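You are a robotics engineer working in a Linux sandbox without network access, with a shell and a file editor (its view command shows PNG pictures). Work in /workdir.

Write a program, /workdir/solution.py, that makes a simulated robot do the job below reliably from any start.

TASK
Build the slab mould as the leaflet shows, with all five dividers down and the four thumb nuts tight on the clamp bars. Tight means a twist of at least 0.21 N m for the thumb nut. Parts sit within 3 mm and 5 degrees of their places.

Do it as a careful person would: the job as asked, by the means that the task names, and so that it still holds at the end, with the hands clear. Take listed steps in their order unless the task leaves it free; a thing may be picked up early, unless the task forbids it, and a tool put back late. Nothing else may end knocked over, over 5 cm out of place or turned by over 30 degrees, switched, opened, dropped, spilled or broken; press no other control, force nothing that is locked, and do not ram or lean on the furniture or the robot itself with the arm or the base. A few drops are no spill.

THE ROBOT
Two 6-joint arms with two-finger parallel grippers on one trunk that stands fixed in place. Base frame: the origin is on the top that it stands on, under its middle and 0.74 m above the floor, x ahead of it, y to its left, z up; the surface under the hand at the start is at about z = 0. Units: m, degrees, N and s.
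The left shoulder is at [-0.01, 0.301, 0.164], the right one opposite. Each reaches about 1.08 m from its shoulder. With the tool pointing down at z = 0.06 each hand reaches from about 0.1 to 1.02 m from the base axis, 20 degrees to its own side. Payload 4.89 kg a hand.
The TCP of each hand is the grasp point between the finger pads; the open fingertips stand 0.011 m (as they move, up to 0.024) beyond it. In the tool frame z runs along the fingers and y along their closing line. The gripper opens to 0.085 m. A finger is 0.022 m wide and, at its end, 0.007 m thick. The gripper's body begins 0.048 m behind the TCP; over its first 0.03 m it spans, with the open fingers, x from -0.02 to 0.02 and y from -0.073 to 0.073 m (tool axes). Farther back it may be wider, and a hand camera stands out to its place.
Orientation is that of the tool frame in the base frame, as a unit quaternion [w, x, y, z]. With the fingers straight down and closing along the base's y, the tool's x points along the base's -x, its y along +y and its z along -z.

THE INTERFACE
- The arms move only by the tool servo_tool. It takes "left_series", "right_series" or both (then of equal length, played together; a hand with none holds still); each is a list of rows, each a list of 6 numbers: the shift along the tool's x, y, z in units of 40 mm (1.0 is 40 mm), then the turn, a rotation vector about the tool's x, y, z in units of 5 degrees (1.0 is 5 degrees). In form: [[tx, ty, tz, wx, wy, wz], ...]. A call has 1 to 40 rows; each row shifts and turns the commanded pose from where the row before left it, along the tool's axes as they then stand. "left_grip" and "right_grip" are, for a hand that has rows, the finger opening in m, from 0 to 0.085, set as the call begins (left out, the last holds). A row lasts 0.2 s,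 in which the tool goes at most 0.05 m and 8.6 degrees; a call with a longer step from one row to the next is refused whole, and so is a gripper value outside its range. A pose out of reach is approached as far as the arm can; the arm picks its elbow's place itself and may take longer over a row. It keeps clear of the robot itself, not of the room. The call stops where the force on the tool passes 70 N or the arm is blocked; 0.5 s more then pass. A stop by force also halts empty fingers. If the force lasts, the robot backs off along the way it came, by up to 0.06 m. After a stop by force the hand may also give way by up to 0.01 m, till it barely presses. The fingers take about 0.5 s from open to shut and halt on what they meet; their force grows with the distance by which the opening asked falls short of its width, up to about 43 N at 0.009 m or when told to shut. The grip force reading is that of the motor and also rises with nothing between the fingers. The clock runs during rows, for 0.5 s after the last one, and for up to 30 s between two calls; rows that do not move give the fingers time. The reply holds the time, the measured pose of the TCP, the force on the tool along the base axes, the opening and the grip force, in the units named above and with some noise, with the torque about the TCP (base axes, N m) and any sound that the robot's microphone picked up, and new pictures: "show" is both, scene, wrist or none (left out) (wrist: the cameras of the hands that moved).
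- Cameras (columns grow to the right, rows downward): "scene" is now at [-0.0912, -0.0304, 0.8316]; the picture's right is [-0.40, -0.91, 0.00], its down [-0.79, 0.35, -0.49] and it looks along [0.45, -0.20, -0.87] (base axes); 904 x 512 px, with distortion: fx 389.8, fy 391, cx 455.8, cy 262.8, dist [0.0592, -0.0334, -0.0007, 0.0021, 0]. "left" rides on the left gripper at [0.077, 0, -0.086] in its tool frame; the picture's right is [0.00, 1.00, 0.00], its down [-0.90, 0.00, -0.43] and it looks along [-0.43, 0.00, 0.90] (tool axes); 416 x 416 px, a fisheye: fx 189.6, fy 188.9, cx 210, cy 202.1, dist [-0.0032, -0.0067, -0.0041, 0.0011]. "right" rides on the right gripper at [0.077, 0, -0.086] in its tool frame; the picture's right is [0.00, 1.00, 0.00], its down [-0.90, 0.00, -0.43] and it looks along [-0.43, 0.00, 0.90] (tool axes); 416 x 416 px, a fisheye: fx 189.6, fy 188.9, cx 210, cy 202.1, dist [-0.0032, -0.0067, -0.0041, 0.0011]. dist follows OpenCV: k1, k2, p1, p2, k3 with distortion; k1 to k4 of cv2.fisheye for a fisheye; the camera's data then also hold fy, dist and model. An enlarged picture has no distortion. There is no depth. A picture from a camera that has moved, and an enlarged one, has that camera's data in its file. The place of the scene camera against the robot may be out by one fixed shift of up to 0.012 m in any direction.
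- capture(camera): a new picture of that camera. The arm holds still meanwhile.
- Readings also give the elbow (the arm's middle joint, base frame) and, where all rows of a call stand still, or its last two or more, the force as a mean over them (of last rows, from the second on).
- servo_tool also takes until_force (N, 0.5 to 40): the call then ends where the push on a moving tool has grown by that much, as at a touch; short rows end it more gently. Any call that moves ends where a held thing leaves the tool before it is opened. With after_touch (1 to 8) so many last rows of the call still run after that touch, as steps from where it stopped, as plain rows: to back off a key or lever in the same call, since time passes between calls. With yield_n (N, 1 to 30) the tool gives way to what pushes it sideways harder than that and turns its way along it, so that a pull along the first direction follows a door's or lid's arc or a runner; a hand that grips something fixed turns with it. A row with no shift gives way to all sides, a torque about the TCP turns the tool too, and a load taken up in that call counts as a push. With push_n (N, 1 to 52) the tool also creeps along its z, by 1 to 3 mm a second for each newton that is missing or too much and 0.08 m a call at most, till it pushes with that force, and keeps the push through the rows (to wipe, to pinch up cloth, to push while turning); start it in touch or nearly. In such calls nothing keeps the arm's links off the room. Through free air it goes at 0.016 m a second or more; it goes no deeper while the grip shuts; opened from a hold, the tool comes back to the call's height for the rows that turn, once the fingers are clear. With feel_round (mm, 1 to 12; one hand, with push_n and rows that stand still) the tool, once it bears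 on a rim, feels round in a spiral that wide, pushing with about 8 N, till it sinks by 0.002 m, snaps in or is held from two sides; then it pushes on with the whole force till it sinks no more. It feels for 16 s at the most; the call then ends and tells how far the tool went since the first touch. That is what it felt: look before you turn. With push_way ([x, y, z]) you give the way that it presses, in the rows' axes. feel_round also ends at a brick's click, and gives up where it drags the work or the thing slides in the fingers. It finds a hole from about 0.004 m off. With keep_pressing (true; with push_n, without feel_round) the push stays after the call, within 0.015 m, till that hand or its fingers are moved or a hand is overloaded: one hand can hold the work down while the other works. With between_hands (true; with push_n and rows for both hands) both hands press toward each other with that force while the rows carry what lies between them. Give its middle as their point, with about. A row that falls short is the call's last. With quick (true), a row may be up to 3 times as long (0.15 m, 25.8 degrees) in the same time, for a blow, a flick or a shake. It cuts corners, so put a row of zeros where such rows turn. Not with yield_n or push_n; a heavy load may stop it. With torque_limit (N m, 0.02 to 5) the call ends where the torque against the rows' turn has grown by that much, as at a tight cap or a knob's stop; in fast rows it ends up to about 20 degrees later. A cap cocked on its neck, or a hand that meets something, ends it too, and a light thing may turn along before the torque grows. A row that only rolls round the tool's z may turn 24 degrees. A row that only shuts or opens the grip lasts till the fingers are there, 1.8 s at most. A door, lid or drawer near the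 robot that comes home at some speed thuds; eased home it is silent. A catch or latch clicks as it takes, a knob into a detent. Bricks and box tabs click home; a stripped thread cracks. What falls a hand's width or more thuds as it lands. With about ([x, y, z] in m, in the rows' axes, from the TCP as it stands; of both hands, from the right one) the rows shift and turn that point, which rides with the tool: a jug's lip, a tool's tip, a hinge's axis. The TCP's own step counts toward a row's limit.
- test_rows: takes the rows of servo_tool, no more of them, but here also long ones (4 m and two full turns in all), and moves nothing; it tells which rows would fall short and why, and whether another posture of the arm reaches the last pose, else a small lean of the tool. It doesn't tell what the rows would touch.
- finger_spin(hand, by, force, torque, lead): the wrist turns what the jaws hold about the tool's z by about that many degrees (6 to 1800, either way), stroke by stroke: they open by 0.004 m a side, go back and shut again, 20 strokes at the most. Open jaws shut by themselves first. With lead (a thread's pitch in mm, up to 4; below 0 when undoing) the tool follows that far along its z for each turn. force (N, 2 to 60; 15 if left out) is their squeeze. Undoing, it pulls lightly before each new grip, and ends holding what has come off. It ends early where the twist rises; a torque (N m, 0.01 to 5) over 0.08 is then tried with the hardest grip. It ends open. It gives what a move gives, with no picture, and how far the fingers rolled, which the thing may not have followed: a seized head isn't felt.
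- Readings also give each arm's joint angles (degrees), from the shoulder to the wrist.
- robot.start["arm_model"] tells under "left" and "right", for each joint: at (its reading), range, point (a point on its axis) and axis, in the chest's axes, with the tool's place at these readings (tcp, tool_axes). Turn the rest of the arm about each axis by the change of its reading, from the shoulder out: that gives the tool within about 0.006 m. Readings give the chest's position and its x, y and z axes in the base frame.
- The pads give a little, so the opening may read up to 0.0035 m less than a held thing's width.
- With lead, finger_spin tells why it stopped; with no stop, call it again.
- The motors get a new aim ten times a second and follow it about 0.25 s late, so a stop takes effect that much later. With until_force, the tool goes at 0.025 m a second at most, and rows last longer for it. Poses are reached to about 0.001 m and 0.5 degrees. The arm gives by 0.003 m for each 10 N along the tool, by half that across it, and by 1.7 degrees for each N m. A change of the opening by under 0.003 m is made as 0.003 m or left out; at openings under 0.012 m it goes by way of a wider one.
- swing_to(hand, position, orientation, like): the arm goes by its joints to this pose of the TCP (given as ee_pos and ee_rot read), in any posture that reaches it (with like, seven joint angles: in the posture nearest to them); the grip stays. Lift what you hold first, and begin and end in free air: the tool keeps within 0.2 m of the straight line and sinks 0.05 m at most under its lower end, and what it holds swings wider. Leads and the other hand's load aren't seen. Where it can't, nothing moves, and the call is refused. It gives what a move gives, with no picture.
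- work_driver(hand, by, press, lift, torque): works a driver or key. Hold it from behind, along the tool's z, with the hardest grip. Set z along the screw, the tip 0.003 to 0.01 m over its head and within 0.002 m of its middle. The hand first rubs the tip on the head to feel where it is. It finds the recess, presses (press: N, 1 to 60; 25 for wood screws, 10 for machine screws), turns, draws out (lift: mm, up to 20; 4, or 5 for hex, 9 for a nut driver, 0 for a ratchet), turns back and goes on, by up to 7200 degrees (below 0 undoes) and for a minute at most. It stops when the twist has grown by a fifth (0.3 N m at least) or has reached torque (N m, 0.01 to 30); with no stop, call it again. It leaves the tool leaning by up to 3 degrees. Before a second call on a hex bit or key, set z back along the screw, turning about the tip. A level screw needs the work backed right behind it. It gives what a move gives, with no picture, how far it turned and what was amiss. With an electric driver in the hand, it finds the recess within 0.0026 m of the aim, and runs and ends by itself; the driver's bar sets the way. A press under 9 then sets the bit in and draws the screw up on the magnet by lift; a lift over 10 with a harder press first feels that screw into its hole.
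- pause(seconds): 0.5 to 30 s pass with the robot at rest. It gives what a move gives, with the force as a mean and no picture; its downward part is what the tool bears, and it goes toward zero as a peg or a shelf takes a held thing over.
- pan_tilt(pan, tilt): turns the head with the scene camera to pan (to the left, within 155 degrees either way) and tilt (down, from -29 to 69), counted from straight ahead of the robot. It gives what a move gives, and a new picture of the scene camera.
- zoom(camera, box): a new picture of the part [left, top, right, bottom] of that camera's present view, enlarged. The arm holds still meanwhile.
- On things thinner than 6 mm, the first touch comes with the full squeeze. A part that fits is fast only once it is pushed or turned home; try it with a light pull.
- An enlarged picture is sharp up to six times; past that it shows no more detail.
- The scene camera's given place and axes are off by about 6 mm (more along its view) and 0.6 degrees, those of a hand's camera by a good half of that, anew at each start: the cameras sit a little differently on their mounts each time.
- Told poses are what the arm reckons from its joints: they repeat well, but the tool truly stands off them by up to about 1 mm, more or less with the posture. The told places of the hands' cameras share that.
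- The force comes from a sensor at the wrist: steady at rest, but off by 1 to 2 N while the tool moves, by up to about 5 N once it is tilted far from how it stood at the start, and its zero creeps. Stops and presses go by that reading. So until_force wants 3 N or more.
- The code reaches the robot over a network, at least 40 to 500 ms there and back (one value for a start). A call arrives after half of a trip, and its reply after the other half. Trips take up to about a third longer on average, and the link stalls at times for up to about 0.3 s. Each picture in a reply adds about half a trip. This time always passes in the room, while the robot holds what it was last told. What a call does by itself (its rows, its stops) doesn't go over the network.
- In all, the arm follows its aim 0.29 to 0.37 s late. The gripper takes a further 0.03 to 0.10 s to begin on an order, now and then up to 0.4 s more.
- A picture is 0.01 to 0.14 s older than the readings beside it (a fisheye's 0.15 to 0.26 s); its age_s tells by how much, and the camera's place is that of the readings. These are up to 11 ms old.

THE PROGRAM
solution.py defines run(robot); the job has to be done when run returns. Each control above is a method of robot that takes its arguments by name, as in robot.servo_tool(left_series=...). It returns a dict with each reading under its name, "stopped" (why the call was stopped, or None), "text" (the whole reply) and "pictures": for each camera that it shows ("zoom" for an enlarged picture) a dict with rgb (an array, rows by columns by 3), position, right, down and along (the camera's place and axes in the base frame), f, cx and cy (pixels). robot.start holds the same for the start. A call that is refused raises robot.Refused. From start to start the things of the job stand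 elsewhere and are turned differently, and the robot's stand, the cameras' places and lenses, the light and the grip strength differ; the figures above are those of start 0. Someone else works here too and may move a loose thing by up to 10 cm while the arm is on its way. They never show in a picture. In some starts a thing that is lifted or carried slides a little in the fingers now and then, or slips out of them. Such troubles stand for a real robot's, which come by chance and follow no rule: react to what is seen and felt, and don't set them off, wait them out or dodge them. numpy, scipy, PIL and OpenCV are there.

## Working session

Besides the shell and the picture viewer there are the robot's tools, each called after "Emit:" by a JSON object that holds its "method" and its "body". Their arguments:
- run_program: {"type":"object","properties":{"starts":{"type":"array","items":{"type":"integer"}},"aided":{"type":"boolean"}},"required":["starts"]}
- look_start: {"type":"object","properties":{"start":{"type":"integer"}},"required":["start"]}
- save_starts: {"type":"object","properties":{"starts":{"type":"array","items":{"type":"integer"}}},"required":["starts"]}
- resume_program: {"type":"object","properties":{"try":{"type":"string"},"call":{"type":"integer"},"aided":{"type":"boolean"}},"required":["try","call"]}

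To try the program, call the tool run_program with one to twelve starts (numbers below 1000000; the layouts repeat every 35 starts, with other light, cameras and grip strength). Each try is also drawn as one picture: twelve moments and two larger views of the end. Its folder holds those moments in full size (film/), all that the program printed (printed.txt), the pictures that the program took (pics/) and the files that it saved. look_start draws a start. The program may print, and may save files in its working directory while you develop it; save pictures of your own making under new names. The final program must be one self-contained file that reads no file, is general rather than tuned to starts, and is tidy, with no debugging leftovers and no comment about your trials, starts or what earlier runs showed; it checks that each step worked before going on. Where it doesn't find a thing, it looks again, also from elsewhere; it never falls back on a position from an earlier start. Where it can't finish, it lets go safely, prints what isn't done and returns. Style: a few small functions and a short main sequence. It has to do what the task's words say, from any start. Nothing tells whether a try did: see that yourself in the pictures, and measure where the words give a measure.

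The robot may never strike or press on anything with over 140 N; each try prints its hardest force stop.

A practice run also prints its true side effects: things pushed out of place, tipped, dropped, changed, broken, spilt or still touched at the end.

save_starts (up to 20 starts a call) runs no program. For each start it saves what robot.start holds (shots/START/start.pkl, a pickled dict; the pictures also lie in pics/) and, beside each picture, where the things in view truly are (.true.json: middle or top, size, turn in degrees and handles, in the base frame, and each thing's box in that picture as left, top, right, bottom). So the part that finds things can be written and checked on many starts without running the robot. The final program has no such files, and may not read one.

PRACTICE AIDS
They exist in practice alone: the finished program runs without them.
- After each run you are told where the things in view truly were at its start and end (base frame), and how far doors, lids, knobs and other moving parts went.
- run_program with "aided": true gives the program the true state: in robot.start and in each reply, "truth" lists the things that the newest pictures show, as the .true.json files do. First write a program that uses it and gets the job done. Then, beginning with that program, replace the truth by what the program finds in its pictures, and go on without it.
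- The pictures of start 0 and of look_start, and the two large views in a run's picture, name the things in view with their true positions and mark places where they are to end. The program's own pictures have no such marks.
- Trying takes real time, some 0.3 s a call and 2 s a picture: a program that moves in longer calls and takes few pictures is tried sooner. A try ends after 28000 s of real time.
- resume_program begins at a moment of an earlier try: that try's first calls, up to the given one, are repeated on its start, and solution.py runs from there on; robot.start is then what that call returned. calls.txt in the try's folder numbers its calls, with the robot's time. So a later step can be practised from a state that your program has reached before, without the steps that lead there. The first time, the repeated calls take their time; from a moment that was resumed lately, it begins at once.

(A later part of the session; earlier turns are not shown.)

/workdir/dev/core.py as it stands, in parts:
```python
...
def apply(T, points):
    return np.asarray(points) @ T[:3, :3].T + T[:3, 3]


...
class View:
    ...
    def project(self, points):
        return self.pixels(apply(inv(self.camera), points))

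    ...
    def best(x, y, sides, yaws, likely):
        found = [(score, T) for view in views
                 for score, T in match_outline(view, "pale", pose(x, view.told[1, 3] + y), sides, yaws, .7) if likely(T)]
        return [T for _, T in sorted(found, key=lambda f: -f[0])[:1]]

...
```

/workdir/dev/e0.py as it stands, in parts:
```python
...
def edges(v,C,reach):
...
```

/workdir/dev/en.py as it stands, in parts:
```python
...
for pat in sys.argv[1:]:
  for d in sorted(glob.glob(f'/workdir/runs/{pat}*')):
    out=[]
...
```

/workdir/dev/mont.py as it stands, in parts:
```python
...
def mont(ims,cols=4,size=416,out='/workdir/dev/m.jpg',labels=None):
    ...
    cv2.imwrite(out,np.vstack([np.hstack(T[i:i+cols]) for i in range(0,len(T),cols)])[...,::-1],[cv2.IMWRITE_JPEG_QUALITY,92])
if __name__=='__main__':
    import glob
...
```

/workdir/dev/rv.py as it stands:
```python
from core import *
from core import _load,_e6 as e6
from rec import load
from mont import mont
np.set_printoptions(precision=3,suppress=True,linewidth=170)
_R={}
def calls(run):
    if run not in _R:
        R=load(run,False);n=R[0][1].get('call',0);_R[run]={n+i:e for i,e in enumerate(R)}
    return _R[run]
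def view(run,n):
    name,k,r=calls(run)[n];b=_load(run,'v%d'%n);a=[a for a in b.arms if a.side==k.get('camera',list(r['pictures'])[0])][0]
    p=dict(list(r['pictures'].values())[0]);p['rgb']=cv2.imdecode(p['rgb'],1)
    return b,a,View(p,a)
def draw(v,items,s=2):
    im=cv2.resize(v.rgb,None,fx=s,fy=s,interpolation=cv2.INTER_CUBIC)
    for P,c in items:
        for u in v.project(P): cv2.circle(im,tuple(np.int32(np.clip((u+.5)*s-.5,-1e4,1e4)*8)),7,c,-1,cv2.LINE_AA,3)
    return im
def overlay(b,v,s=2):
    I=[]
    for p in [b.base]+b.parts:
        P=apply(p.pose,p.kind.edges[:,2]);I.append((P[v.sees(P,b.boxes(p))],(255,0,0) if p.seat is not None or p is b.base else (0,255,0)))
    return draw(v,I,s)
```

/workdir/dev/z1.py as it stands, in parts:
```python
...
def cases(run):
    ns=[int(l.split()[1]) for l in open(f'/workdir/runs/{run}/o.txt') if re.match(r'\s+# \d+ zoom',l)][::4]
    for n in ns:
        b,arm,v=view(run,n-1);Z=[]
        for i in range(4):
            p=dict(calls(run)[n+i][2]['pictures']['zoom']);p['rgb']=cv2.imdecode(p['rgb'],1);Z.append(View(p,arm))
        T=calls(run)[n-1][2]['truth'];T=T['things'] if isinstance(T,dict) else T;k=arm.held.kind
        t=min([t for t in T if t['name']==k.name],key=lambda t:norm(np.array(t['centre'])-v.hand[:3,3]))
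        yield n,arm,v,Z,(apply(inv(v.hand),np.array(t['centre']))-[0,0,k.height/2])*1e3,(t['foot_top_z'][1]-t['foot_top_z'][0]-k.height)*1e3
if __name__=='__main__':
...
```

Emit:
{"method": "run_program", "body": {"starts": [13,22,7,16], "aided": true}}

```text
start 13: the program ran to its end; ended at 421 s after 257 calls; force stops 0; side effects: none; picture: runs/027_start13/film.png
truly, at the start (base frame, m): slab mould base middle [0.284, -0.059, 0.046], turned -91.0 degrees; side board middle [0.291, 0.148, 0.025], turned -3.0 degrees; end board middle [0.245, 0.261, 0.025], turned 0.0 degrees; clamp bar middle [0.351, -0.439, 0.006], turned 5.0 degrees; side board middle [0.356, 0.218, 0.025], turned -177.0 degrees; end board middle [0.305, 0.319, 0.025], turned 159.0 degrees; clamp bar middle [0.397, -0.505, 0.006], turned 172.0 degrees; long divider middle [0.268, -0.249, 0.028], turned 7.0 degrees; long divider middle [0.271, -0.282, 0.028], turned 7.0 degrees; cross divider middle [0.275, -0.315, 0.028], turned 7.0 degrees; cross divider middle [0.279, -0.348, 0.028], turned 7.0 degrees; cross divider middle [0.282, -0.381, 0.028], turned 7.0 degrees; thumb nut middle [0.561, 0.262, 0.009], turned -117.0 degrees; thumb nut middle [0.461, 0.371, 0.009], turned -117.0 degrees; thumb nut middle [0.449, -0.272, 0.009], turned -78.0 degrees; thumb nut middle [0.607, -0.371, 0.009], turned 173.0 degrees
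truly, at the end (base frame, m): slab mould base middle [0.284, -0.059, 0.046], turned -91.0 degrees; side board middle [0.186, -0.057, 0.041], turned -92.0 degrees; end board middle [0.321, 0.02, 0.024], turned -9.0 degrees; clamp bar middle [0.352, -0.321, 0.025], turned 0.0 degrees; side board middle [0.351, 0.142, 0.021], turned 154.0 degrees; end board middle [0.278, 0.118, 0.017], turned 155.0 degrees; clamp bar middle [0.397, -0.505, 0.006], turned 172.0 degrees; long divider middle [0.259, -0.071, 0.018], turned 90.0 degrees; long divider middle [0.246, -0.064, 0.029], turned 88.0 degrees; cross divider middle [0.289, -0.054, 0.02], turned 11.0 degrees; cross divider middle [0.279, -0.346, 0.028], turned 7.0 degrees; cross divider middle [0.283, -0.379, 0.028], turned 7.0 degrees; thumb nut middle [0.561, 0.262, 0.009], turned -117.0 degrees; thumb nut middle [0.461, 0.371, 0.009], turned -117.0 degrees; thumb nut middle [0.211, -0.2, 0.025], turned -68.0 degrees; thumb nut middle [0.41, -0.257, 0.014], turned -121.0 degrees

start 22: the program ran to its end; ended at 397 s after 247 calls; force stops 0; side effects: none; picture: runs/027_start22/film.png
truly, at the start (base frame, m): slab mould base middle [0.31, -0.061, 0.046], turned -5.0 degrees; side board middle [0.285, 0.13, 0.025], turned -10.0 degrees; end board middle [0.25, 0.242, 0.025], turned -24.0 degrees; clamp bar middle [0.335, -0.44, 0.006], turned 0.0 degrees; side board middle [0.506, 0.223, 0.025], turned -176.0 degrees; end board middle [0.3, 0.32, 0.025], turned -180.0 degrees; clamp bar middle [0.344, -0.48, 0.006], turned 1.0 degrees; long divider middle [0.298, -0.252, 0.028], turned 6.0 degrees; long divider middle [0.302, -0.285, 0.028], turned 6.0 degrees; cross divider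 middle [0.305, -0.317, 0.028], turned 6.0 degrees; cross divider middle [0.309, -0.35, 0.028], turned 6.0 degrees; cross divider middle [0.312, -0.383, 0.028], turned 6.0 degrees; thumb nut middle [0.475, 0.377, 0.009], turned -60.0 degrees; thumb nut middle [0.296, 0.368, 0.009], turned 113.0 degrees; thumb nut middle [0.642, -0.369, 0.009], turned -166.0 degrees; thumb nut middle [0.303, -0.535, 0.009], turned 53.0 degrees
truly, at the end (base frame, m): slab mould base middle [0.31, -0.061, 0.046], turned -5.0 degrees; side board middle [0.298, 0.091, 0.025], turned -10.0 degrees; end board middle [0.207, -0.049, 0.048], turned -100.0 degrees; clamp bar middle [0.349, -0.439, 0.006], turned -6.0 degrees; side board middle [0.319, 0.036, 0.041], turned 175.0 degrees; end board middle [0.286, 0.331, 0.006], turned -168.0 degrees; clamp bar middle [0.344, -0.48, 0.006], turned 1.0 degrees; long divider middle [0.292, -0.205, 0.002], turned -1.0 degrees; long divider middle [0.312, -0.112, 0.02], turned 31.0 degrees; cross divider middle [0.23, -0.058, 0.018], turned 103.0 degrees; cross divider middle [0.308, -0.348, 0.028], turned 6.0 degrees; cross divider middle [0.312, -0.381, 0.028], turned 6.0 degrees; thumb nut middle [0.528, 0.397, 0.009], turned -75.0 degrees; thumb nut middle [0.292, 0.392, 0.009], turned 119.0 degrees; thumb nut middle [0.642, -0.369, 0.009], turned -166.0 degrees; thumb nut middle [0.479, -0.382, 0.009], turned 131.0 degrees

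start 7: the program ran to its end; ended at 520 s after 300 calls; force stops 0; side effects: none; picture: runs/027_start7/film.png
truly, at the start (base frame, m): slab mould base middle [0.315, -0.152, 0.046], turned -93.0 degrees; side board middle [0.355, 0.05, 0.025], turned 0.0 degrees; end board middle [0.364, 0.189, 0.025], turned -2.0 degrees; clamp bar middle [0.33, -0.544, 0.006], turned -5.0 degrees; side board middle [0.304, 0.131, 0.025], turned -179.0 degrees; end board middle [0.269, 0.257, 0.025], turned -178.0 degrees; clamp bar middle [0.3, -0.648, 0.006], turned -1.0 degrees; long divider middle [0.368, -0.352, 0.028], turned -2.0 degrees; long divider middle [0.367, -0.384, 0.028], turned -2.0 degrees; cross divider middle [0.366, -0.417, 0.028], turned -2.0 degrees; cross divider middle [0.365, -0.45, 0.028], turned -2.0 degrees; cross divider middle [0.364, -0.483, 0.028], turned -2.0 degrees; thumb nut middle [0.552, 0.245, 0.009], turned 135.0 degrees; thumb nut middle [0.543, 0.183, 0.009], turned -65.0 degrees; thumb nut middle [0.535, -0.387, 0.009], turned 80.0 degrees; thumb nut middle [0.493, -0.47, 0.009], turned -22.0 degrees
truly, at the end (base frame, m): slab mould base middle [0.315, -0.152, 0.046], turned -93.0 degrees; side board middle [0.217, -0.148, 0.041], turned -93.0 degrees; end board middle [0.308, -0.275, 0.041], turned -2.0 degrees; clamp bar middle [0.342, -0.345, 0.029], turned -11.0 degrees; side board middle [0.412, -0.157, 0.041], turned 88.0 degrees; end board middle [0.319, -0.029, 0.041], turned 177.0 degrees; clamp bar middle [0.3, -0.648, 0.006], turned -1.0 degrees; long divider middle [0.342, -0.153, 0.038], turned -93.0 degrees; long divider middle [0.32, -0.208, 0.055], turned -58.0 degrees; cross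 divider middle [0.366, -0.416, 0.028], turned -2.0 degrees; cross divider middle [0.365, -0.45, 0.028], turned -2.0 degrees; cross divider middle [0.326, -0.434, 0.038], turned -2.0 degrees; thumb nut middle [0.552, 0.245, 0.009], turned 135.0 degrees; thumb nut middle [0.363, -0.073, 0.025], turned 162.0 degrees; thumb nut middle [0.537, -0.33, 0.009], turned -25.0 degrees; thumb nut middle [0.507, -0.563, 0.009], turned 57.0 degrees

start 16: the program ran to its end; ended at 503 s after 291 calls; force stops 0; side effects: none; picture: runs/027_start16/film.png
truly, at the start (base frame, m): slab mould base middle [0.343, -0.338, 0.046], turned -179.0 degrees; side board middle [0.366, -0.142, 0.025], turned 0.0 degrees; end board middle [0.318, -0.025, 0.025], turned 3.0 degrees; clamp bar middle [0.35, -0.754, 0.006], turned 3.0 degrees; side board middle [0.338, -0.087, 0.025], turned 176.0 degrees; end board middle [0.309, 0.02, 0.025], turned 175.0 degrees; clamp bar middle [0.446, -0.808, 0.006], turned 4.0 degrees; long divider middle [0.29, -0.547, 0.028], turned -8.0 degrees; long divider middle [0.285, -0.58, 0.028], turned -8.0 degrees; cross divider middle [0.28, -0.612, 0.028], turned -8.0 degrees; cross divider middle [0.276, -0.645, 0.028], turned -8.0 degrees; cross divider middle [0.271, -0.678, 0.028], turned -8.0 degrees; thumb nut middle [0.564, -0.02, 0.009], turned 47.0 degrees; thumb nut middle [0.468, -0.011, 0.009], turned -56.0 degrees; thumb nut middle [0.469, -0.647, 0.009], turned -171.0 degrees; thumb nut middle [0.607, -0.69, 0.009], turned -2.0 degrees
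truly, at the end (base frame, m): slab mould base middle [0.342, -0.18, 0.046], turned -179.0 degrees; side board middle [0.344, -0.278, 0.041], turned 1.0 degrees; end board middle [0.318, -0.025, 0.025], turned 3.0 degrees; clamp bar middle [0.345, -0.37, 0.006], turned 28.0 degrees; side board middle [0.34, -0.082, 0.041], turned -178.0 degrees; end board middle [0.465, -0.178, 0.041], turned 91.0 degrees; clamp bar middle [0.446, -0.808, 0.006], turned 4.0 degrees; long divider middle [0.341, -0.153, 0.038], turned 1.0 degrees; long divider middle [0.344, -0.215, 0.038], turned 4.0 degrees; cross divider middle [0.33, -0.585, 0.025], turned 4.0 degrees; cross divider middle [0.276, -0.646, 0.028], turned -8.0 degrees; cross divider middle [0.271, -0.678, 0.028], turned -8.0 degrees; thumb nut middle [0.549, -0.161, 0.014], turned 14.0 degrees; thumb nut middle [0.22, -0.317, 0.009], turned -171.0 degrees; thumb nut middle [0.469, -0.647, 0.009], turned -171.0 degrees; thumb nut middle [0.252, -0.092, 0.075], turned 54.0 degrees
```

```bash
cd /workdir; python3 dev/sm.py 027; grep -h "DROP\|TRUE hold\|      hold" runs/027_start*/o.txt | cut -c1-100 | paste - - | head -120
```

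```text
## 027_start13
  [look_round@0] si@31 #70 {'heard': 'thud'}; #182 {'heard': 'thud'}; #225 {'heard': 'thud'}; #248 {'heard': 'thud'}; END t 421.0 cpu 32
## 027_start16
  [look_round@0] si@35 si@62 en@88 [slide@88] en@100 lo@126 #166 {'heard': 'thud'}; #230 {'heard': 'thud'}; #268 STOP the held thing left the tool; !268 the right arm was stopped on its way (stopped in row 2 (righ; END t 503.1 cpu 53
## 027_start22
  [look_round@0] si@31 #68 {'heard': 'thud'}; #91 {'heard': 'thud'}; !93 the right arm has no free way; !93 the right arm has no free way; #114 {'heard': 'thud'}; #134 {'heard': 'thud'}; !182 the right arm has no free way; #219 {'heard': 'thud'}; #239 {'heard': 'thud'}; END t 396.9 cpu 34
## 027_start7
  [look_round@0] si@33 si@60 en@87 en@114 lo@142 #225 {'heard': 'thud'}; #267 {'heard': 'thud'}; !279 a cross divider is not where it was seen; #292 {'heard': 'thud'}; END t 519.8 cpu 35
      hold [1.0 0.7 -53.1 | -0.1 0.0 0.0] 1.00	      TRUE hold [  0.4   0.  -52.8] tilt 0 span 1
      TRUE hold [  0.5   0.  -28.5] tilt 2 span 1	DROP thumb nut 70 [214.4 -198.9 129.5 | -50.5 0.0 0.0]
DROPEND 79	      TRUE hold [ -0.9   0.7 -53. ] tilt 0 span 1
DROP end board 94 [308.5 50.9 123.9 | -0.4 0.0 0.0]	DROPEND 102
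      TRUE hold [ -0.   0. -54.] tilt 0 span 2	DROP side board 117 [378.4 155.6 128.0 | 159.7 0.0 0.0]
DROPEND 125	DROP long divider 137 [255.5 -58.3 125.0 | 88.6 0.0 0.0]
DROPEND 146	DROP cross divider 159 [283.5 -59.0 125.0 | -1.4 0.0 0.0]
DROPEND 167	      TRUE hold [ -0.4   0.5 -27.7] tilt 0 span -0
DROP clamp bar 182 [350.6 -325.2 129.0 | 2.4 0.0 0.0]	DROPEND 190
      TRUE hold [ -1.    0.3 -53.2] tilt 0 span -0	DROP end board 204 [286.6 63.9 125.0 | 178.6 0.0 0.0]
DROPEND 212	      TRUE hold [  0.4   0.4 -28.5] tilt 1 span 1
DROP thumb nut 225 [371.1 -236.8 129.5 | 16.8 0.0 0.0]	DROPEND 234
DROP long divider 248 [255.5 -58.3 125.0 | 88.6 0.0 -0.0]	DROPEND 257
      hold [0.1 -0.2 -53.7 | 179.9 0.0 0.0] 0.98	      TRUE hold [  0.2   0.1 -53.2] tilt 1 span 2
      hold [0.2 -0.1 -53.5 | -0.1 0.0 0.0] 1.00	      TRUE hold [  0.7   0.1 -53.2] tilt 0 span 0
      hold [0.7 0.2 -55.8 | 179.9 0.0 0.0] 0.88	      TRUE hold [ -0.1  -0.7 -55.9] tilt 0 span 0
      hold [-0.9 0.5 -52.6 | 0.1 0.0 -0.0] 0.89	      TRUE hold [ -0.1   0.1 -51.6] tilt 0 span 1
      TRUE hold [  0.5  -0.3 -28.4] tilt 1 span 1	DROP thumb nut 166 [530.4 -38.3 129.5 | 33.8 0.0 0.0]
DROPEND 174	DROP long divider 186 [341.3 -151.2 125.0 | 1.4 0.0 0.0]
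DROPEND 194	      TRUE hold [ -1.7   0.  -29.3] tilt 0 span -0
DROP thumb nut 208 [221.5 -281.3 125.0 | -58.6 0.0 0.0]	DROPEND 217
DROP cross divider 230 [326.9 -565.9 123.3 | 7.3 0.0 0.0]	DROPEND 238
      TRUE hold [ -0.9   0.  -27.1] tilt 0 span -0	DROP clamp bar 252 [320.5 -319.9 129.0 | 62.0 0.0 0.0]
DROPEND 260	      TRUE hold [ -0.1   0.2 -28.6] tilt 0 span -0
DROP thumb nut 283 [216.6 -83.3 167.2 | 61.4 0.0 0.0]	DROPEND 291
      hold [-0.7 -0.2 -53.1 | -180.0 0.0 0.0] 1.00	      TRUE hold [ -0.2  -0.5 -52.9] tilt 0 span 0
      TRUE hold [ -2.3   0.1 -29.7] tilt 1 span -0	DROP thumb nut 68 [495.1 229.0 129.5 | -2.8 -0.0 0.1]
DROPEND 76	      TRUE hold [  0.2   0.3 -52.6] tilt 0 span 1
DROP end board 91 [289.7 286.8 123.2 | -171.9 0.0 0.0]	DROPEND 100
      TRUE hold [  0.8   0.3 -53.7] tilt 0 span -0	DROP side board 114 [298.0 87.4 128.0 | -9.3 0.0 0.0]
DROPEND 122	DROP long divider 134 [298.3 -251.1 123.0 | 6.3 0.0 0.0]
DROPEND 142	DROP cross divider 154 [252.1 -55.7 125.0 | 85.1 0.0 0.0]
DROPEND 162	      TRUE hold [  1.4   0.1 -27.6] tilt 0 span 1
DROP clamp bar 176 [344.5 -408.5 129.1 | 7.2 -0.1 0.2]	DROPEND 184
      TRUE hold [  0.2  -0.  -53.4] tilt 0 span 1	DROP end board 198 [187.8 -50.2 125.0 | -94.9 0.0 0.0]
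DROPEND 206	      TRUE hold [ -0.2   0.  -28.7] tilt 2 span 1
DROP thumb nut 219 [436.1 -248.5 129.5 | 19.3 0.0 0.0]	DROPEND 227
DROP long divider 239 [308.0 -88.6 125.0 | -4.9 0.0 0.0]	DROPEND 247
      hold [-1.2 0.1 -52.7 | 0.1 0.0 -0.0] 0.98	      TRUE hold [ -0.8   0.1 -52.3] tilt 0 span 0
      hold [-0.9 0.3 -53.6 | 180.0 0.0 0.0] 1.00	      TRUE hold [ -0.3  -0.4 -53.4] tilt 0 span 0
      hold [-0.8 0.1 -53.0 | 0.1 0.0 0.0] 0.76	      TRUE hold [ -0.1   0.4 -53.5] tilt 0 span 1
      hold [-55.1 0.2 -53.2 | 180.0 0.0 0.0] 0.96	      TRUE hold [-56.   -0.1 -53.1] tilt 0 span 0
      hold [-0.8 0.4 -46.9 | 0.0 0.0 -0.0] 1.00	      TRUE hold [ -0.8  -0.2 -47. ] tilt 0 span 2
      TRUE hold [ -1.4   0.1 -28.9] tilt 0 span -0	DROP thumb nut 183 [419.4 -34.0 125.0 | -32.6 0.0 0.0]
DROPEND 191	DROP long divider 203 [313.9 -228.7 124.3 | -62.3 0.0 0.0]
DROPEND 211	      TRUE hold [ -2.6   0.2 -28.8] tilt 2 span 1
DROP thumb nut 225 [484.1 -426.7 129.5 | -22.4 -0.3 0.0]	DROPEND 233
DROP cross divider 245 [372.5 -443.7 123.3 | -1.7 0.0 0.0]	DROPEND 253
      TRUE hold [  0.3  -0.1 -28.2] tilt 0 span -0	DROP clamp bar 267 [341.8 -347.3 129.0 | -3.3 0.0 0.0]
DROPEND 275	      TRUE hold [ -0.4  -0.7 -29.4] tilt 2 span 1
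DROP thumb nut 292 [442.7 -299.8 129.5 | 1.8 0.0 0.0]	DROPEND 300
```

View /workdir/runs/027_start13/film.png

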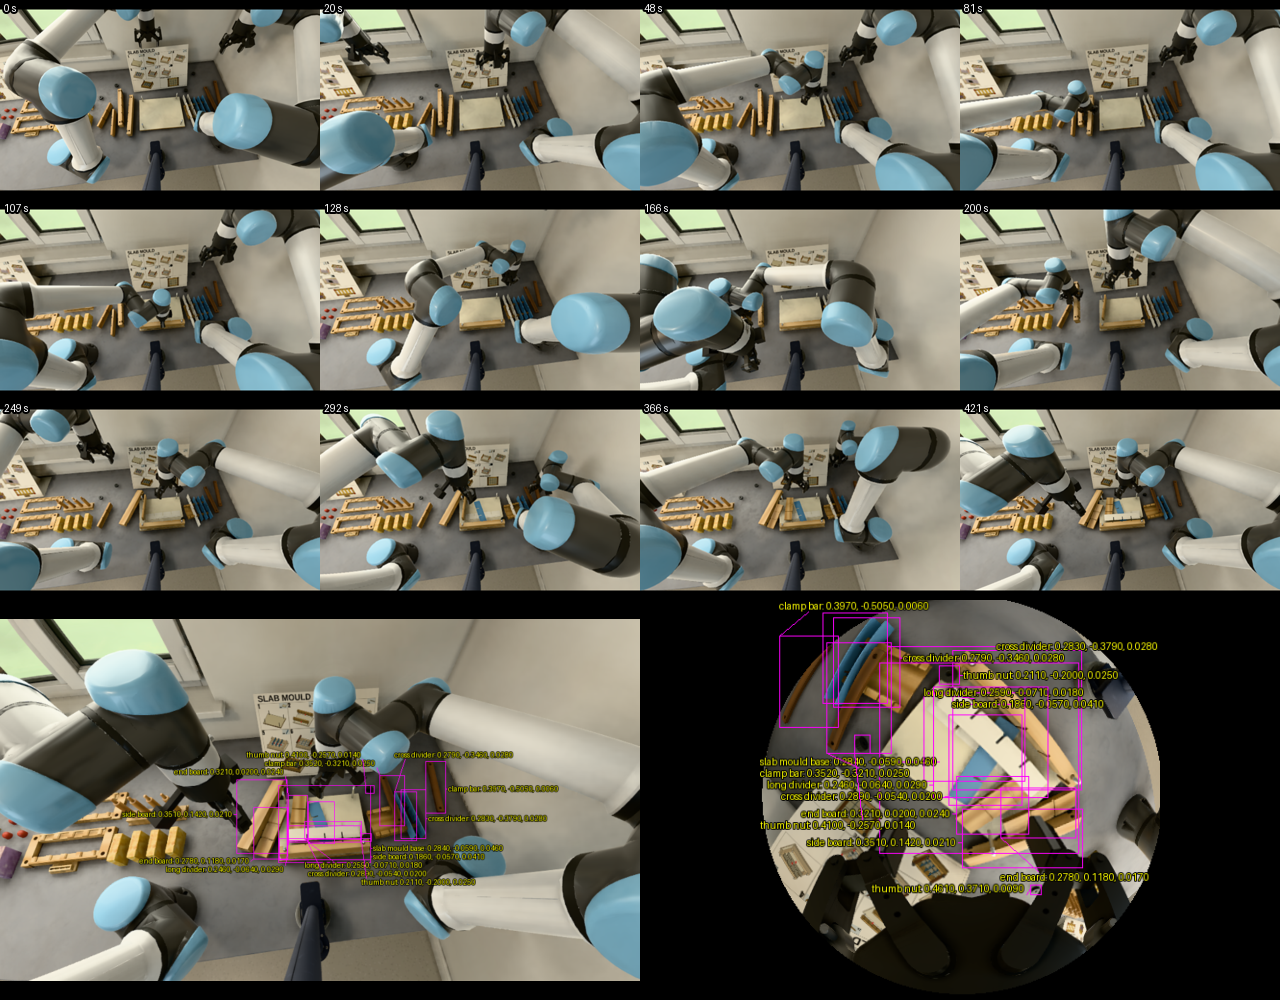

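```bash
cd /workdir/dev && cat rec.py mont.py; cat > drops.py <<'E'
from rv import *
import re,glob,pickle
def drops(pat='027'):
    out=[]
    for d in sorted(glob.glob(f'/workdir/runs/{pat}*')):
        run=d.split('/')[-1];L=[l for l in open(d+'/o.txt') if l.startswith('DROP')]
        for a,b in zip(L[::2],L[1::2]):
            m=re.match(r'DROP (.*?) (\d+) \[',a);n0,n1=int(m[2]),int(b.split()[1]);C=calls(run)
            ns=[n for n in range(n0+1,n1+1) if 'show' in C[n][1]]
            out.append((run,m[1],n0,ns))
    return out
def things(run,n):
    T=calls(run)[n][2].get('truth') or []
    return T['things'] if isinstance(T,dict) else T
def true_of(run,name,n0,ns):
    C=calls(run);old=[t for n in range(0,n0+1) if isinstance(C[n][2],dict) and C[n][2].get('pictures') for t in things(run,n) if t['name']==name]
    new=[t for n in ns for t in things(run,n) if t['name']==name]
    return max(new,key=lambda t:min(norm(np.subtract(t['centre'],o['centre'])) for o in old)) if new else None
if __name__=='__main__':
    for i,(run,name,n0,ns) in enumerate(drops()):
        t=true_of(run,name,n0,ns)
        if i==0: print(t)
        print(i,run,name,n0,ns,t and {k:t[k] for k in('centre','yaw','tilt','foot_top_z')})
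E
python3 drops.py
```

```text
import pickle,glob,cv2,numpy as np
def load(run,decode=True):
    f=open(glob.glob(f'/workdir/runs/{run}*/rec.pkl')[0],'rb');out=[]
    while True:
        try:e=pickle.load(f)
        except EOFError:break
        if decode and isinstance(e[2],dict):
            for p in (e[2].get('pictures') or {}).values(): p['rgb']=cv2.imdecode(p['rgb'],1)
        out.append(e)
    return out
import sys,pickle,cv2,numpy as np
def mont(ims,cols=4,size=416,out='/workdir/dev/m.jpg',labels=None):
    T=[]
    for i,im in enumerate(ims):
        s=size/max(im.shape[:2]); im=cv2.resize(im,None,fx=s,fy=s,interpolation=cv2.INTER_AREA if s<1 else cv2.INTER_CUBIC) if abs(s-1)>1e-6 else im.copy()
        if im.ndim==2: im=np.dstack([im]*3)
        c=np.zeros((size,size,3),np.uint8);c[:im.shape[0],:im.shape[1]]=im[:size,:size]
        cv2.putText(c,str(labels[i] if labels is not None else i),(3,16),0,.5,(255,0,0),2);T.append(c)
    while len(T)%cols:T.append(np.zeros_like(T[0]))
    cv2.imwrite(out,np.vstack([np.hstack(T[i:i+cols]) for i in range(0,len(T),cols)])[...,::-1],[cv2.IMWRITE_JPEG_QUALITY,92])
if __name__=='__main__':
    import glob
    run=glob.glob(f'/workdir/runs/{sys.argv[1]}*')[0]
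    idx=eval(sys.argv[2]); cols=int(sys.argv[3]) if len(sys.argv)>3 else 4; size=int(sys.argv[4]) if len(sys.argv)>4 else 416
    idx=[i for i in idx if glob.glob(f'{run}/pics/{i:03d}_*.png')]
    mont([cv2.imread(glob.glob(f'{run}/pics/{i:03d}_*.png')[0])[...,::-1] for i in idx],cols,size,labels=list(idx))
{'name': 'thumb nut', 'centre': [0.211, -0.2, 0.025], 'size': [0.03, 0.03, 0.017], 'yaw': -68.0, 'tilt': 0, 'foot_top_z': [0.016, 0.033]}
0 027_start13 thumb nut 70 [72, 74, 77, 79] {'centre': [0.211, -0.2, 0.025], 'yaw': -68.0, 'tilt': 0, 'foot_top_z': [0.016, 0.033]}
1 027_start13 end board 94 [96, 98, 100, 102] {'centre': [0.326, 0.052, 0.041], 'yaw': -9.0, 'tilt': 0, 'foot_top_z': [0.016, 0.066]}
2 027_start13 side board 117 [119, 121, 123, 125] {'centre': [0.349, 0.139, 0.022], 'yaw': 153.0, 'tilt': 67, 'foot_top_z': [0.0, 0.043]}
3 027_start13 long divider 137 [140, 142, 144, 146] {'centre': [0.259, -0.071, 0.018], 'yaw': 90.0, 'tilt': 90, 'foot_top_z': [0.016, 0.019]}
4 027_start13 cross divider 159 [161, 163, 165, 167] {'centre': [0.289, -0.054, 0.02], 'yaw': 11.0, 'tilt': 90, 'foot_top_z': [0.016, 0.024]}
5 027_start13 clamp bar 182 [184, 186, 188, 190] {'centre': [0.352, -0.321, 0.025], 'yaw': 0.0, 'tilt': 10, 'foot_top_z': [0.0, 0.049]}
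6 027_start13 end board 204 [206, 208, 210, 212] {'centre': [0.278, 0.118, 0.017], 'yaw': 155.0, 'tilt': 100, 'foot_top_z': [0.0, 0.034]}
7 027_start13 thumb nut 225 [227, 230, 232, 234] {'centre': [0.41, -0.257, 0.014], 'yaw': -121.0, 'tilt': 90, 'foot_top_z': [-0.006, 0.033]}
8 027_start13 long divider 248 [250, 253, 255, 257] {'centre': [0.246, -0.064, 0.029], 'yaw': 88.0, 'tilt': 89, 'foot_top_z': [0.019, 0.038]}
9 027_start16 thumb nut 166 [168, 170, 172, 174] {'centre': [0.549, -0.161, 0.014], 'yaw': 14.0, 'tilt': 90, 'foot_top_z': [-0.006, 0.033]}
10 027_start16 long divider 186 [188, 190, 192, 194] {'centre': [0.341, -0.153, 0.038], 'yaw': 1.0, 'tilt': 0, 'foot_top_z': [0.016, 0.06]}
11 027_start16 thumb nut 208 [210, 212, 215, 217] {'centre': [0.22, -0.317, 0.009], 'yaw': -171.0, 'tilt': 0, 'foot_top_z': [0.0, 0.017]}
12 027_start16 cross divider 230 [232, 234, 236, 238] {'centre': [0.33, -0.585, 0.025], 'yaw': 4.0, 'tilt': 90, 'foot_top_z': [0.023, 0.026]}
13 027_start16 clamp bar 252 [254, 256, 258, 260] {'centre': [0.345, -0.37, 0.006], 'yaw': 28.0, 'tilt': 0, 'foot_top_z': [0.0, 0.012]}
14 027_start16 thumb nut 283 [285, 287, 289, 291] {'centre': [0.252, -0.092, 0.075], 'yaw': 54.0, 'tilt': 180, 'foot_top_z': [0.066, 0.083]}
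15 027_start22 thumb nut 68 [70, 72, 74, 76] {'centre': [0.528, 0.397, 0.009], 'yaw': -75.0, 'tilt': 0, 'foot_top_z': [0.0, 0.017]}
16 027_start22 end board 91 [93, 95, 98, 100] {'centre': [0.286, 0.331, 0.006], 'yaw': -168.0, 'tilt': 90, 'foot_top_z': [0.0, 0.012]}
17 027_start22 side board 114 [116, 118, 120, 122] {'centre': [0.298, 0.091, 0.025], 'yaw': -10.0, 'tilt': 0, 'foot_top_z': [0.0, 0.05]}
18 027_start22 long divider 134 [136, 138, 140, 142] {'centre': [0.292, -0.205, 0.002], 'yaw': -2.0, 'tilt': 90, 'foot_top_z': [0.0, 0.003]}
19 027_start22 cross divider 154 [156, 158, 160, 162] {'centre': [0.23, -0.058, 0.018], 'yaw': 103.0, 'tilt': 90, 'foot_top_z': [0.016, 0.019]}
20 027_start22 clamp bar 176 [178, 180, 182, 184] {'centre': [0.349, -0.439, 0.006], 'yaw': -6.0, 'tilt': 180, 'foot_top_z': [0.0, 0.012]}
21 027_start22 end board 198 [200, 202, 204, 206] {'centre': [0.207, -0.048, 0.048], 'yaw': -100.0, 'tilt': 90, 'foot_top_z': [0.016, 0.079]}
22 027_start22 thumb nut 219 [221, 223, 225, 227] {'centre': [0.479, -0.382, 0.009], 'yaw': 131.0, 'tilt': 0, 'foot_top_z': [0.0, 0.017]}
23 027_start22 long divider 239 [241, 243, 245, 247] {'centre': [0.312, -0.112, 0.02], 'yaw': 31.0, 'tilt': 90, 'foot_top_z': [0.016, 0.023]}
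24 027_start7 thumb nut 183 [185, 187, 189, 191] {'centre': [0.363, -0.073, 0.025], 'yaw': 162.0, 'tilt': 0, 'foot_top_z': [0.016, 0.033]}
25 027_start7 long divider 203 [205, 207, 209, 211] {'centre': [0.32, -0.208, 0.055], 'yaw': -58.0, 'tilt': 76, 'foot_top_z': [0.016, 0.094]}
26 027_start7 thumb nut 225 [227, 229, 231, 233] {'centre': [0.507, -0.563, 0.009], 'yaw': 57.0, 'tilt': 0, 'foot_top_z': [0.0, 0.017]}
27 027_start7 cross divider 245 [247, 249, 251, 253] {'centre': [0.326, -0.434, 0.038], 'yaw': -2.0, 'tilt': 132, 'foot_top_z': [0.023, 0.054]}
28 027_start7 clamp bar 267 [269, 271, 273, 275] {'centre': [0.342, -0.342, 0.029], 'yaw': -3.0, 'tilt': 0, 'foot_top_z': [0.023, 0.035]}
29 027_start7 thumb nut 292 [294, 296, 298, 300] {'centre': [0.537, -0.33, 0.009], 'yaw': -25.0, 'tilt': 180, 'foot_top_z': [0.0, 0.017]}
```

```bash
cd /workdir/dev && cat > dv.py <<'E'
from drops import *
import sys
D=drops();ims=[];lab=[]
for i in eval(sys.argv[1]):
    run,name,n0,ns=D[i];t=true_of(*D[i]);best=None
    for n in ns:
        b,a,v=view(run,n);u=v.project(np.array(t['centre']));d=norm(u-[208,150])
        if best is None or d<best[0]: best=d,v,u
    _,v,u=best;h=50 if 'nut' in name else 110
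    im=cv2.getRectSubPix(v.rgb,(2*h,2*h),tuple(map(float,u)));ims.append(im);lab.append(f'{i} {name}')
mont(ims,6,266,labels=lab)
E
python3 dv.py "range(30)"
```

```text
(no output)
```

View /workdir/dev/m.jpg

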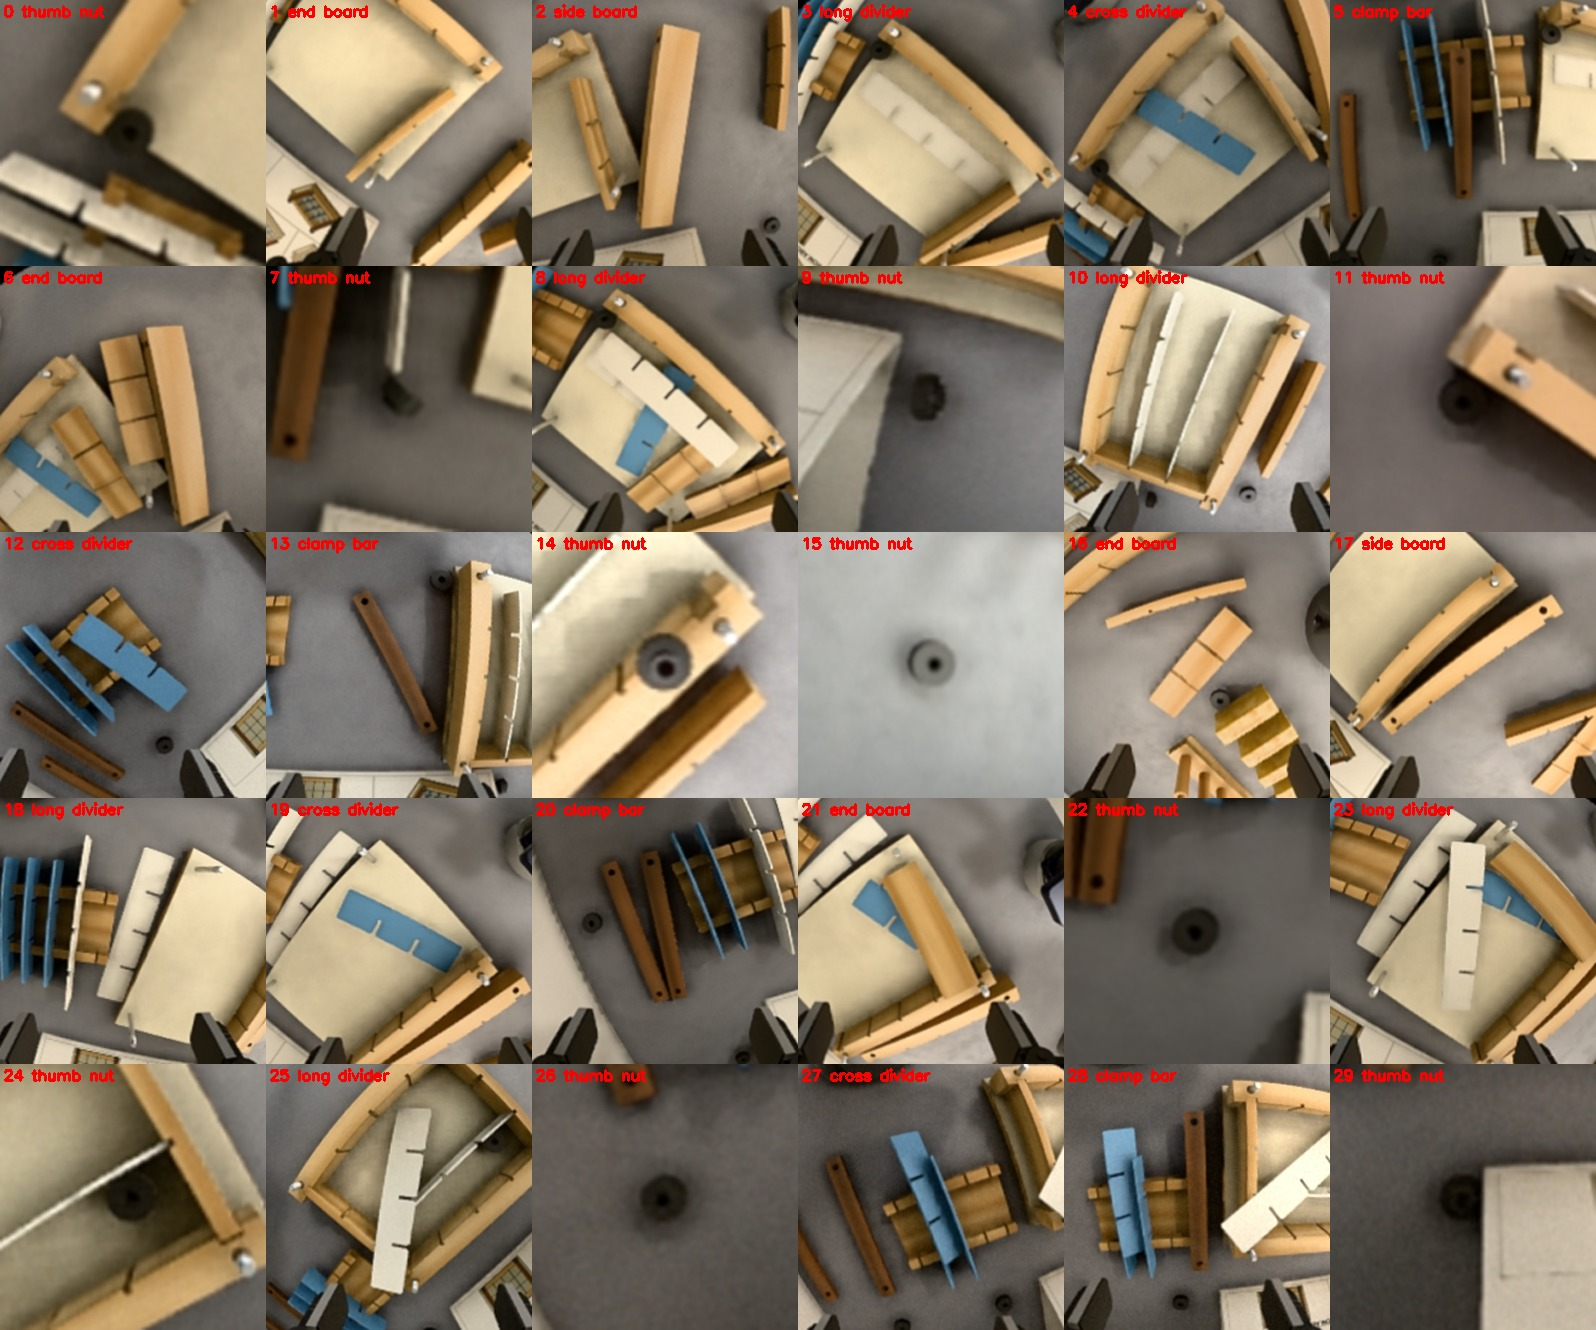

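```bash
cd /workdir/dev && cat > zz.py <<'E'
from drops import *
D=drops();ims=[];lab=[]
for i,(run,name,n0,ns) in enumerate(D):
    C=calls(run)
    for n in range(n0-5,n0):
        if C[n][0]=='zoom':
            b,a,v=view(run,n);k=a.held.kind
            ims.append(draw(v,[(apply(v.hand@a.hold,k.edges[:,2]),(0,255,0))],1));lab.append(f'{i} {n} {name}')
mont(ims,7,228,labels=lab)
E
python3 zz.py
```

```text
(no output)
```

View /workdir/dev/m.jpg

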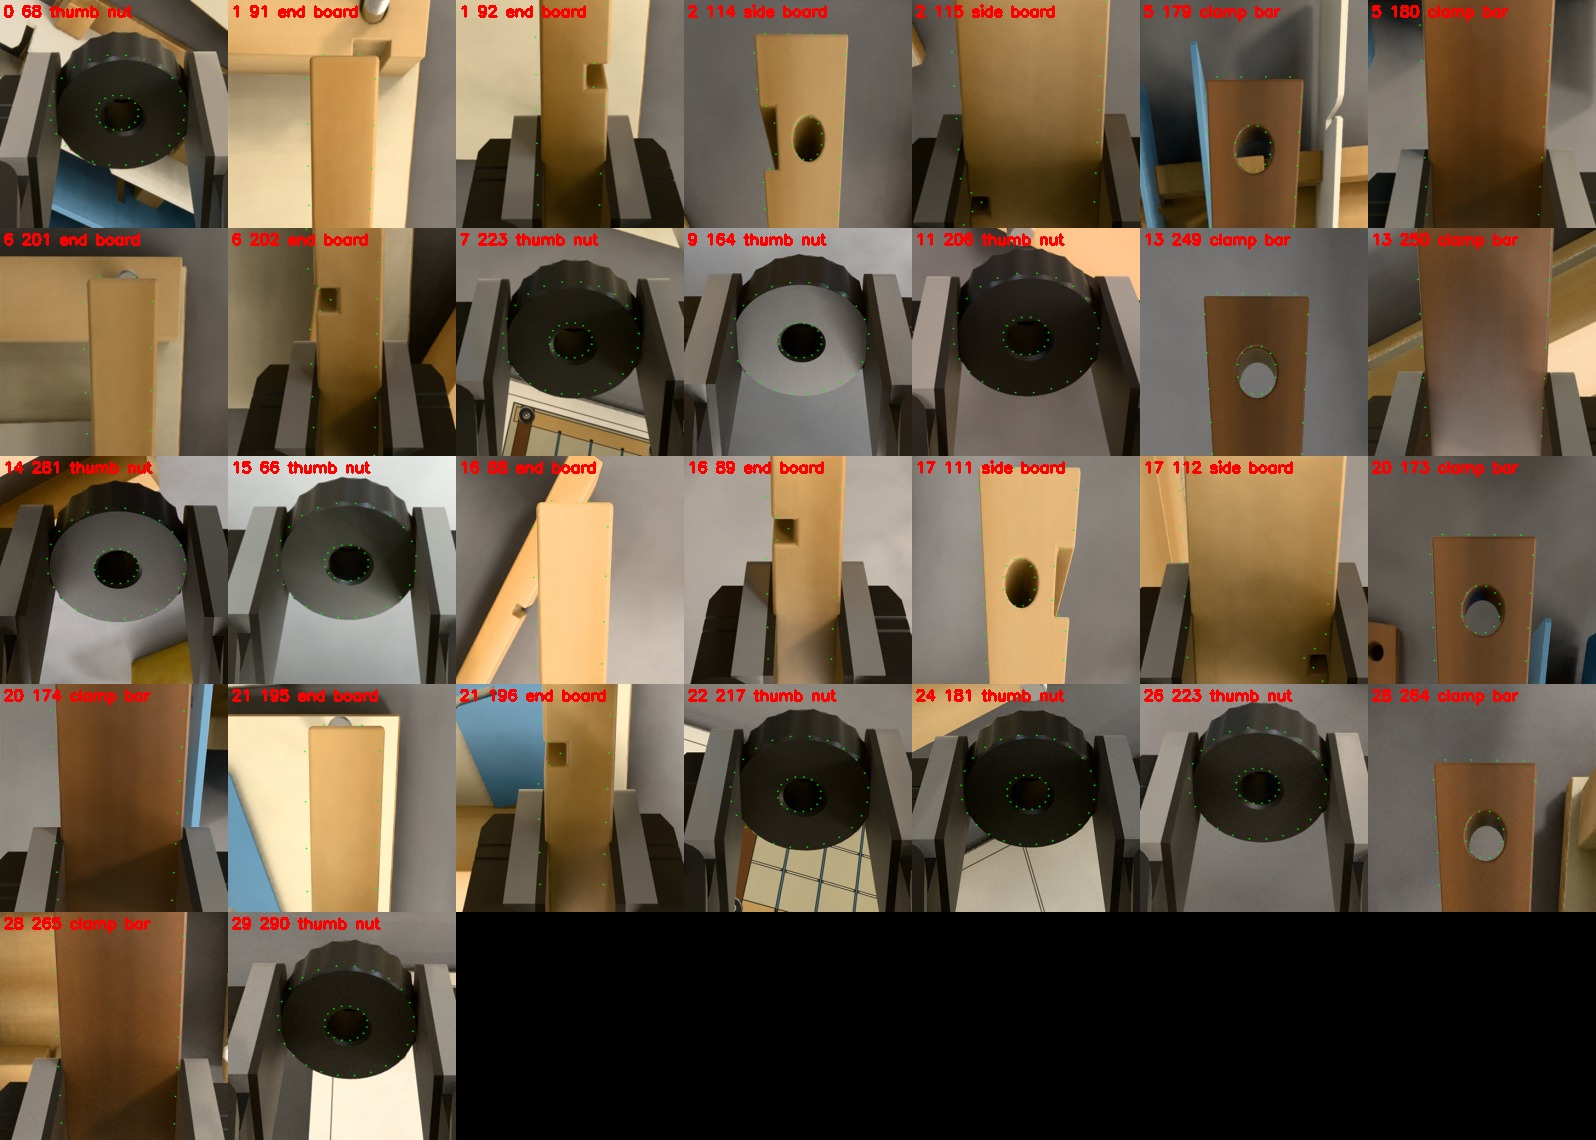

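```bash
cd /workdir && for d in runs/0{17,18,19,20,21,22,23,24,25,26,27}*; do [ -f $d/o.txt ] && echo "$(basename $d) takes=$(grep -c '^> take' $d/o.txt) left=$(grep -c 'STOP the held thing left' $d/o.txt)"; done | paste - - - -; grep -H -B1 "STOP the held thing left" runs/*/o.txt | cut -c1-190; python3 -c "import cv2;print(cv2.__version__, cv2.createLineSegmentDetector())"
```

```text
017_start7 takes=0 left=0	018_start7 takes=2 left=0	019_start7 takes=2 left=0	020_start7 takes=0 left=0
021_start7 takes=9 left=0	022_start7 takes=0 left=0	023_start7 takes=6 left=0	024_start11 takes=25 left=0
024_start12 takes=6 left=1	024_start2 takes=15 left=4	024_start4 takes=7 left=0	025_start12 takes=1 left=0
025_start13 takes=6 left=0	025_start2 takes=11 left=0	025_start5 takes=1 left=0	025_start8 takes=1 left=0
026_start12 takes=3 left=1	026_start2 takes=15 left=0	026_start27 takes=17 left=0	026_start5 takes=18 left=1
027_start13 takes=10 left=0	027_start16 takes=11 left=1	027_start22 takes=10 left=0	027_start7 takes=11 left=0
runs/024_start12/o.txt-   # 152 t300 R 1 LOOK [305.2 325.6 52.9 | 178.6 -0.2 -0.2] F -0.16 0.05 0.72 M -0.02 -0.01 -0.01 w12.0  
runs/024_start12/o.txt:   # 153 t302 R 3  [305.4 325.3 137.8 | 178.6 -0.2 -0.2] F -0.6 -0.6 -0.3 M 0.07 -0.07 -0.01 w0.0 STOP the held thing left the tool 
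--
runs/024_start2/o.txt-   # 38 t96 L 1 LOOK [334.7 144.7 53.2 | 0.5 -0.1 -0.0] F -0.09 -0.28 1.34 M 0.02 -0.11 -0.02 w26.0  
runs/024_start2/o.txt:   # 39 t98 L 3  [334.6 144.7 137.7 | 0.5 -0.2 -0.1] F -0.1 -0.5 -0.5 M 0.07 -0.02 -0.03 w0.0 STOP the held thing left the tool 
--
runs/024_start2/o.txt-   # 132 t288 R 1 LOOK [233.3 337.0 52.4 | -168.7 -0.2 -0.0] F 0.28 -0.55 -0.15 M 0.05 0.04 0.02 w12.0  
runs/024_start2/o.txt:   # 133 t290 R 3  [233.2 337.1 137.0 | -168.7 -0.1 -0.0] F 0.5 -0.5 -0.5 M 0.06 0.06 0.0 w0.0 STOP the held thing left the tool 
--
runs/024_start2/o.txt-   # 164 t370 R 1 LOOK [231.7 336.5 54.4 | -168.5 0.1 -0.1] F 0.08 0.01 0.09 M -0.05 0.04 0.01 w12.0  
runs/024_start2/o.txt:   # 165 t371 R 3  [231.6 336.3 139.1 | -168.5 0.1 -0.1] F 0.1 0.3 -0.5 M -0.05 0.02 -0.01 w0.0 STOP the held thing left the tool 
--
runs/024_start2/o.txt-   # 348 t748 R 1 LOOK [323.4 -352.9 54.4 | 3.7 -0.1 -0.2] F 0.12 -0.17 0.18 M 0.02 0.0 0.0 w2.9  
runs/024_start2/o.txt:   # 349 t749 R 3  [323.3 -352.7 138.6 | 3.6 -0.2 -0.2] F -0.3 0.1 -0.7 M -0.02 -0.04 -0.01 w0.0 STOP the held thing left the tool 
--
runs/026_start12/o.txt-   # 94 t204 L 2  [424.4 210.4 379.1 | -9.9 0.2 -0.1] F -0.1 -0.6 -0.7 M 0.07 -0.03 0.0 w60.0  
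runs/026_start12/o.txt:   # 95 t205 R 26  [256.1 79.0 180.7 | 158.6 -0.3 -0.4] F -0.3 -0.3 1.0 M 0.02 -0.02 -0.01 w0.0 STOP the held thing left the tool EXTRA {'heard': 'thud'}
--
runs/026_start5/o.txt-      TRUE hold [ -0.5   0.3 -28.1] tilt 1 span 0
runs/026_start5/o.txt:   # 521 t1051 R 2 until_force=12 [549.1 -680.6 113.7 | -45.0 0.0 0.1] F -0.6 0.6 0.1 M -0.08 -0.09 -0.01 w0.0 STOP the held thing left the tool 
--
runs/027_start16/o.txt-   # 267 t459 R 1 LOOK [276.4 -645.6 52.9 | -7.6 -0.2 -0.1] F 0.0 0.66 -0.2 M -0.13 -0.06 0.0 w2.8  
runs/027_start16/o.txt:   # 268 t462 R 2 until_force=12 [276.4 -645.5 105.0 | -7.6 0.1 -0.0] F -0.1 1.0 -0.4 M -0.13 -0.03 0.0 w0.0 STOP the held thing left the tool 
4.12.0 < cv2.LineSegmentDetector 0x7f8fe735cc10>
```

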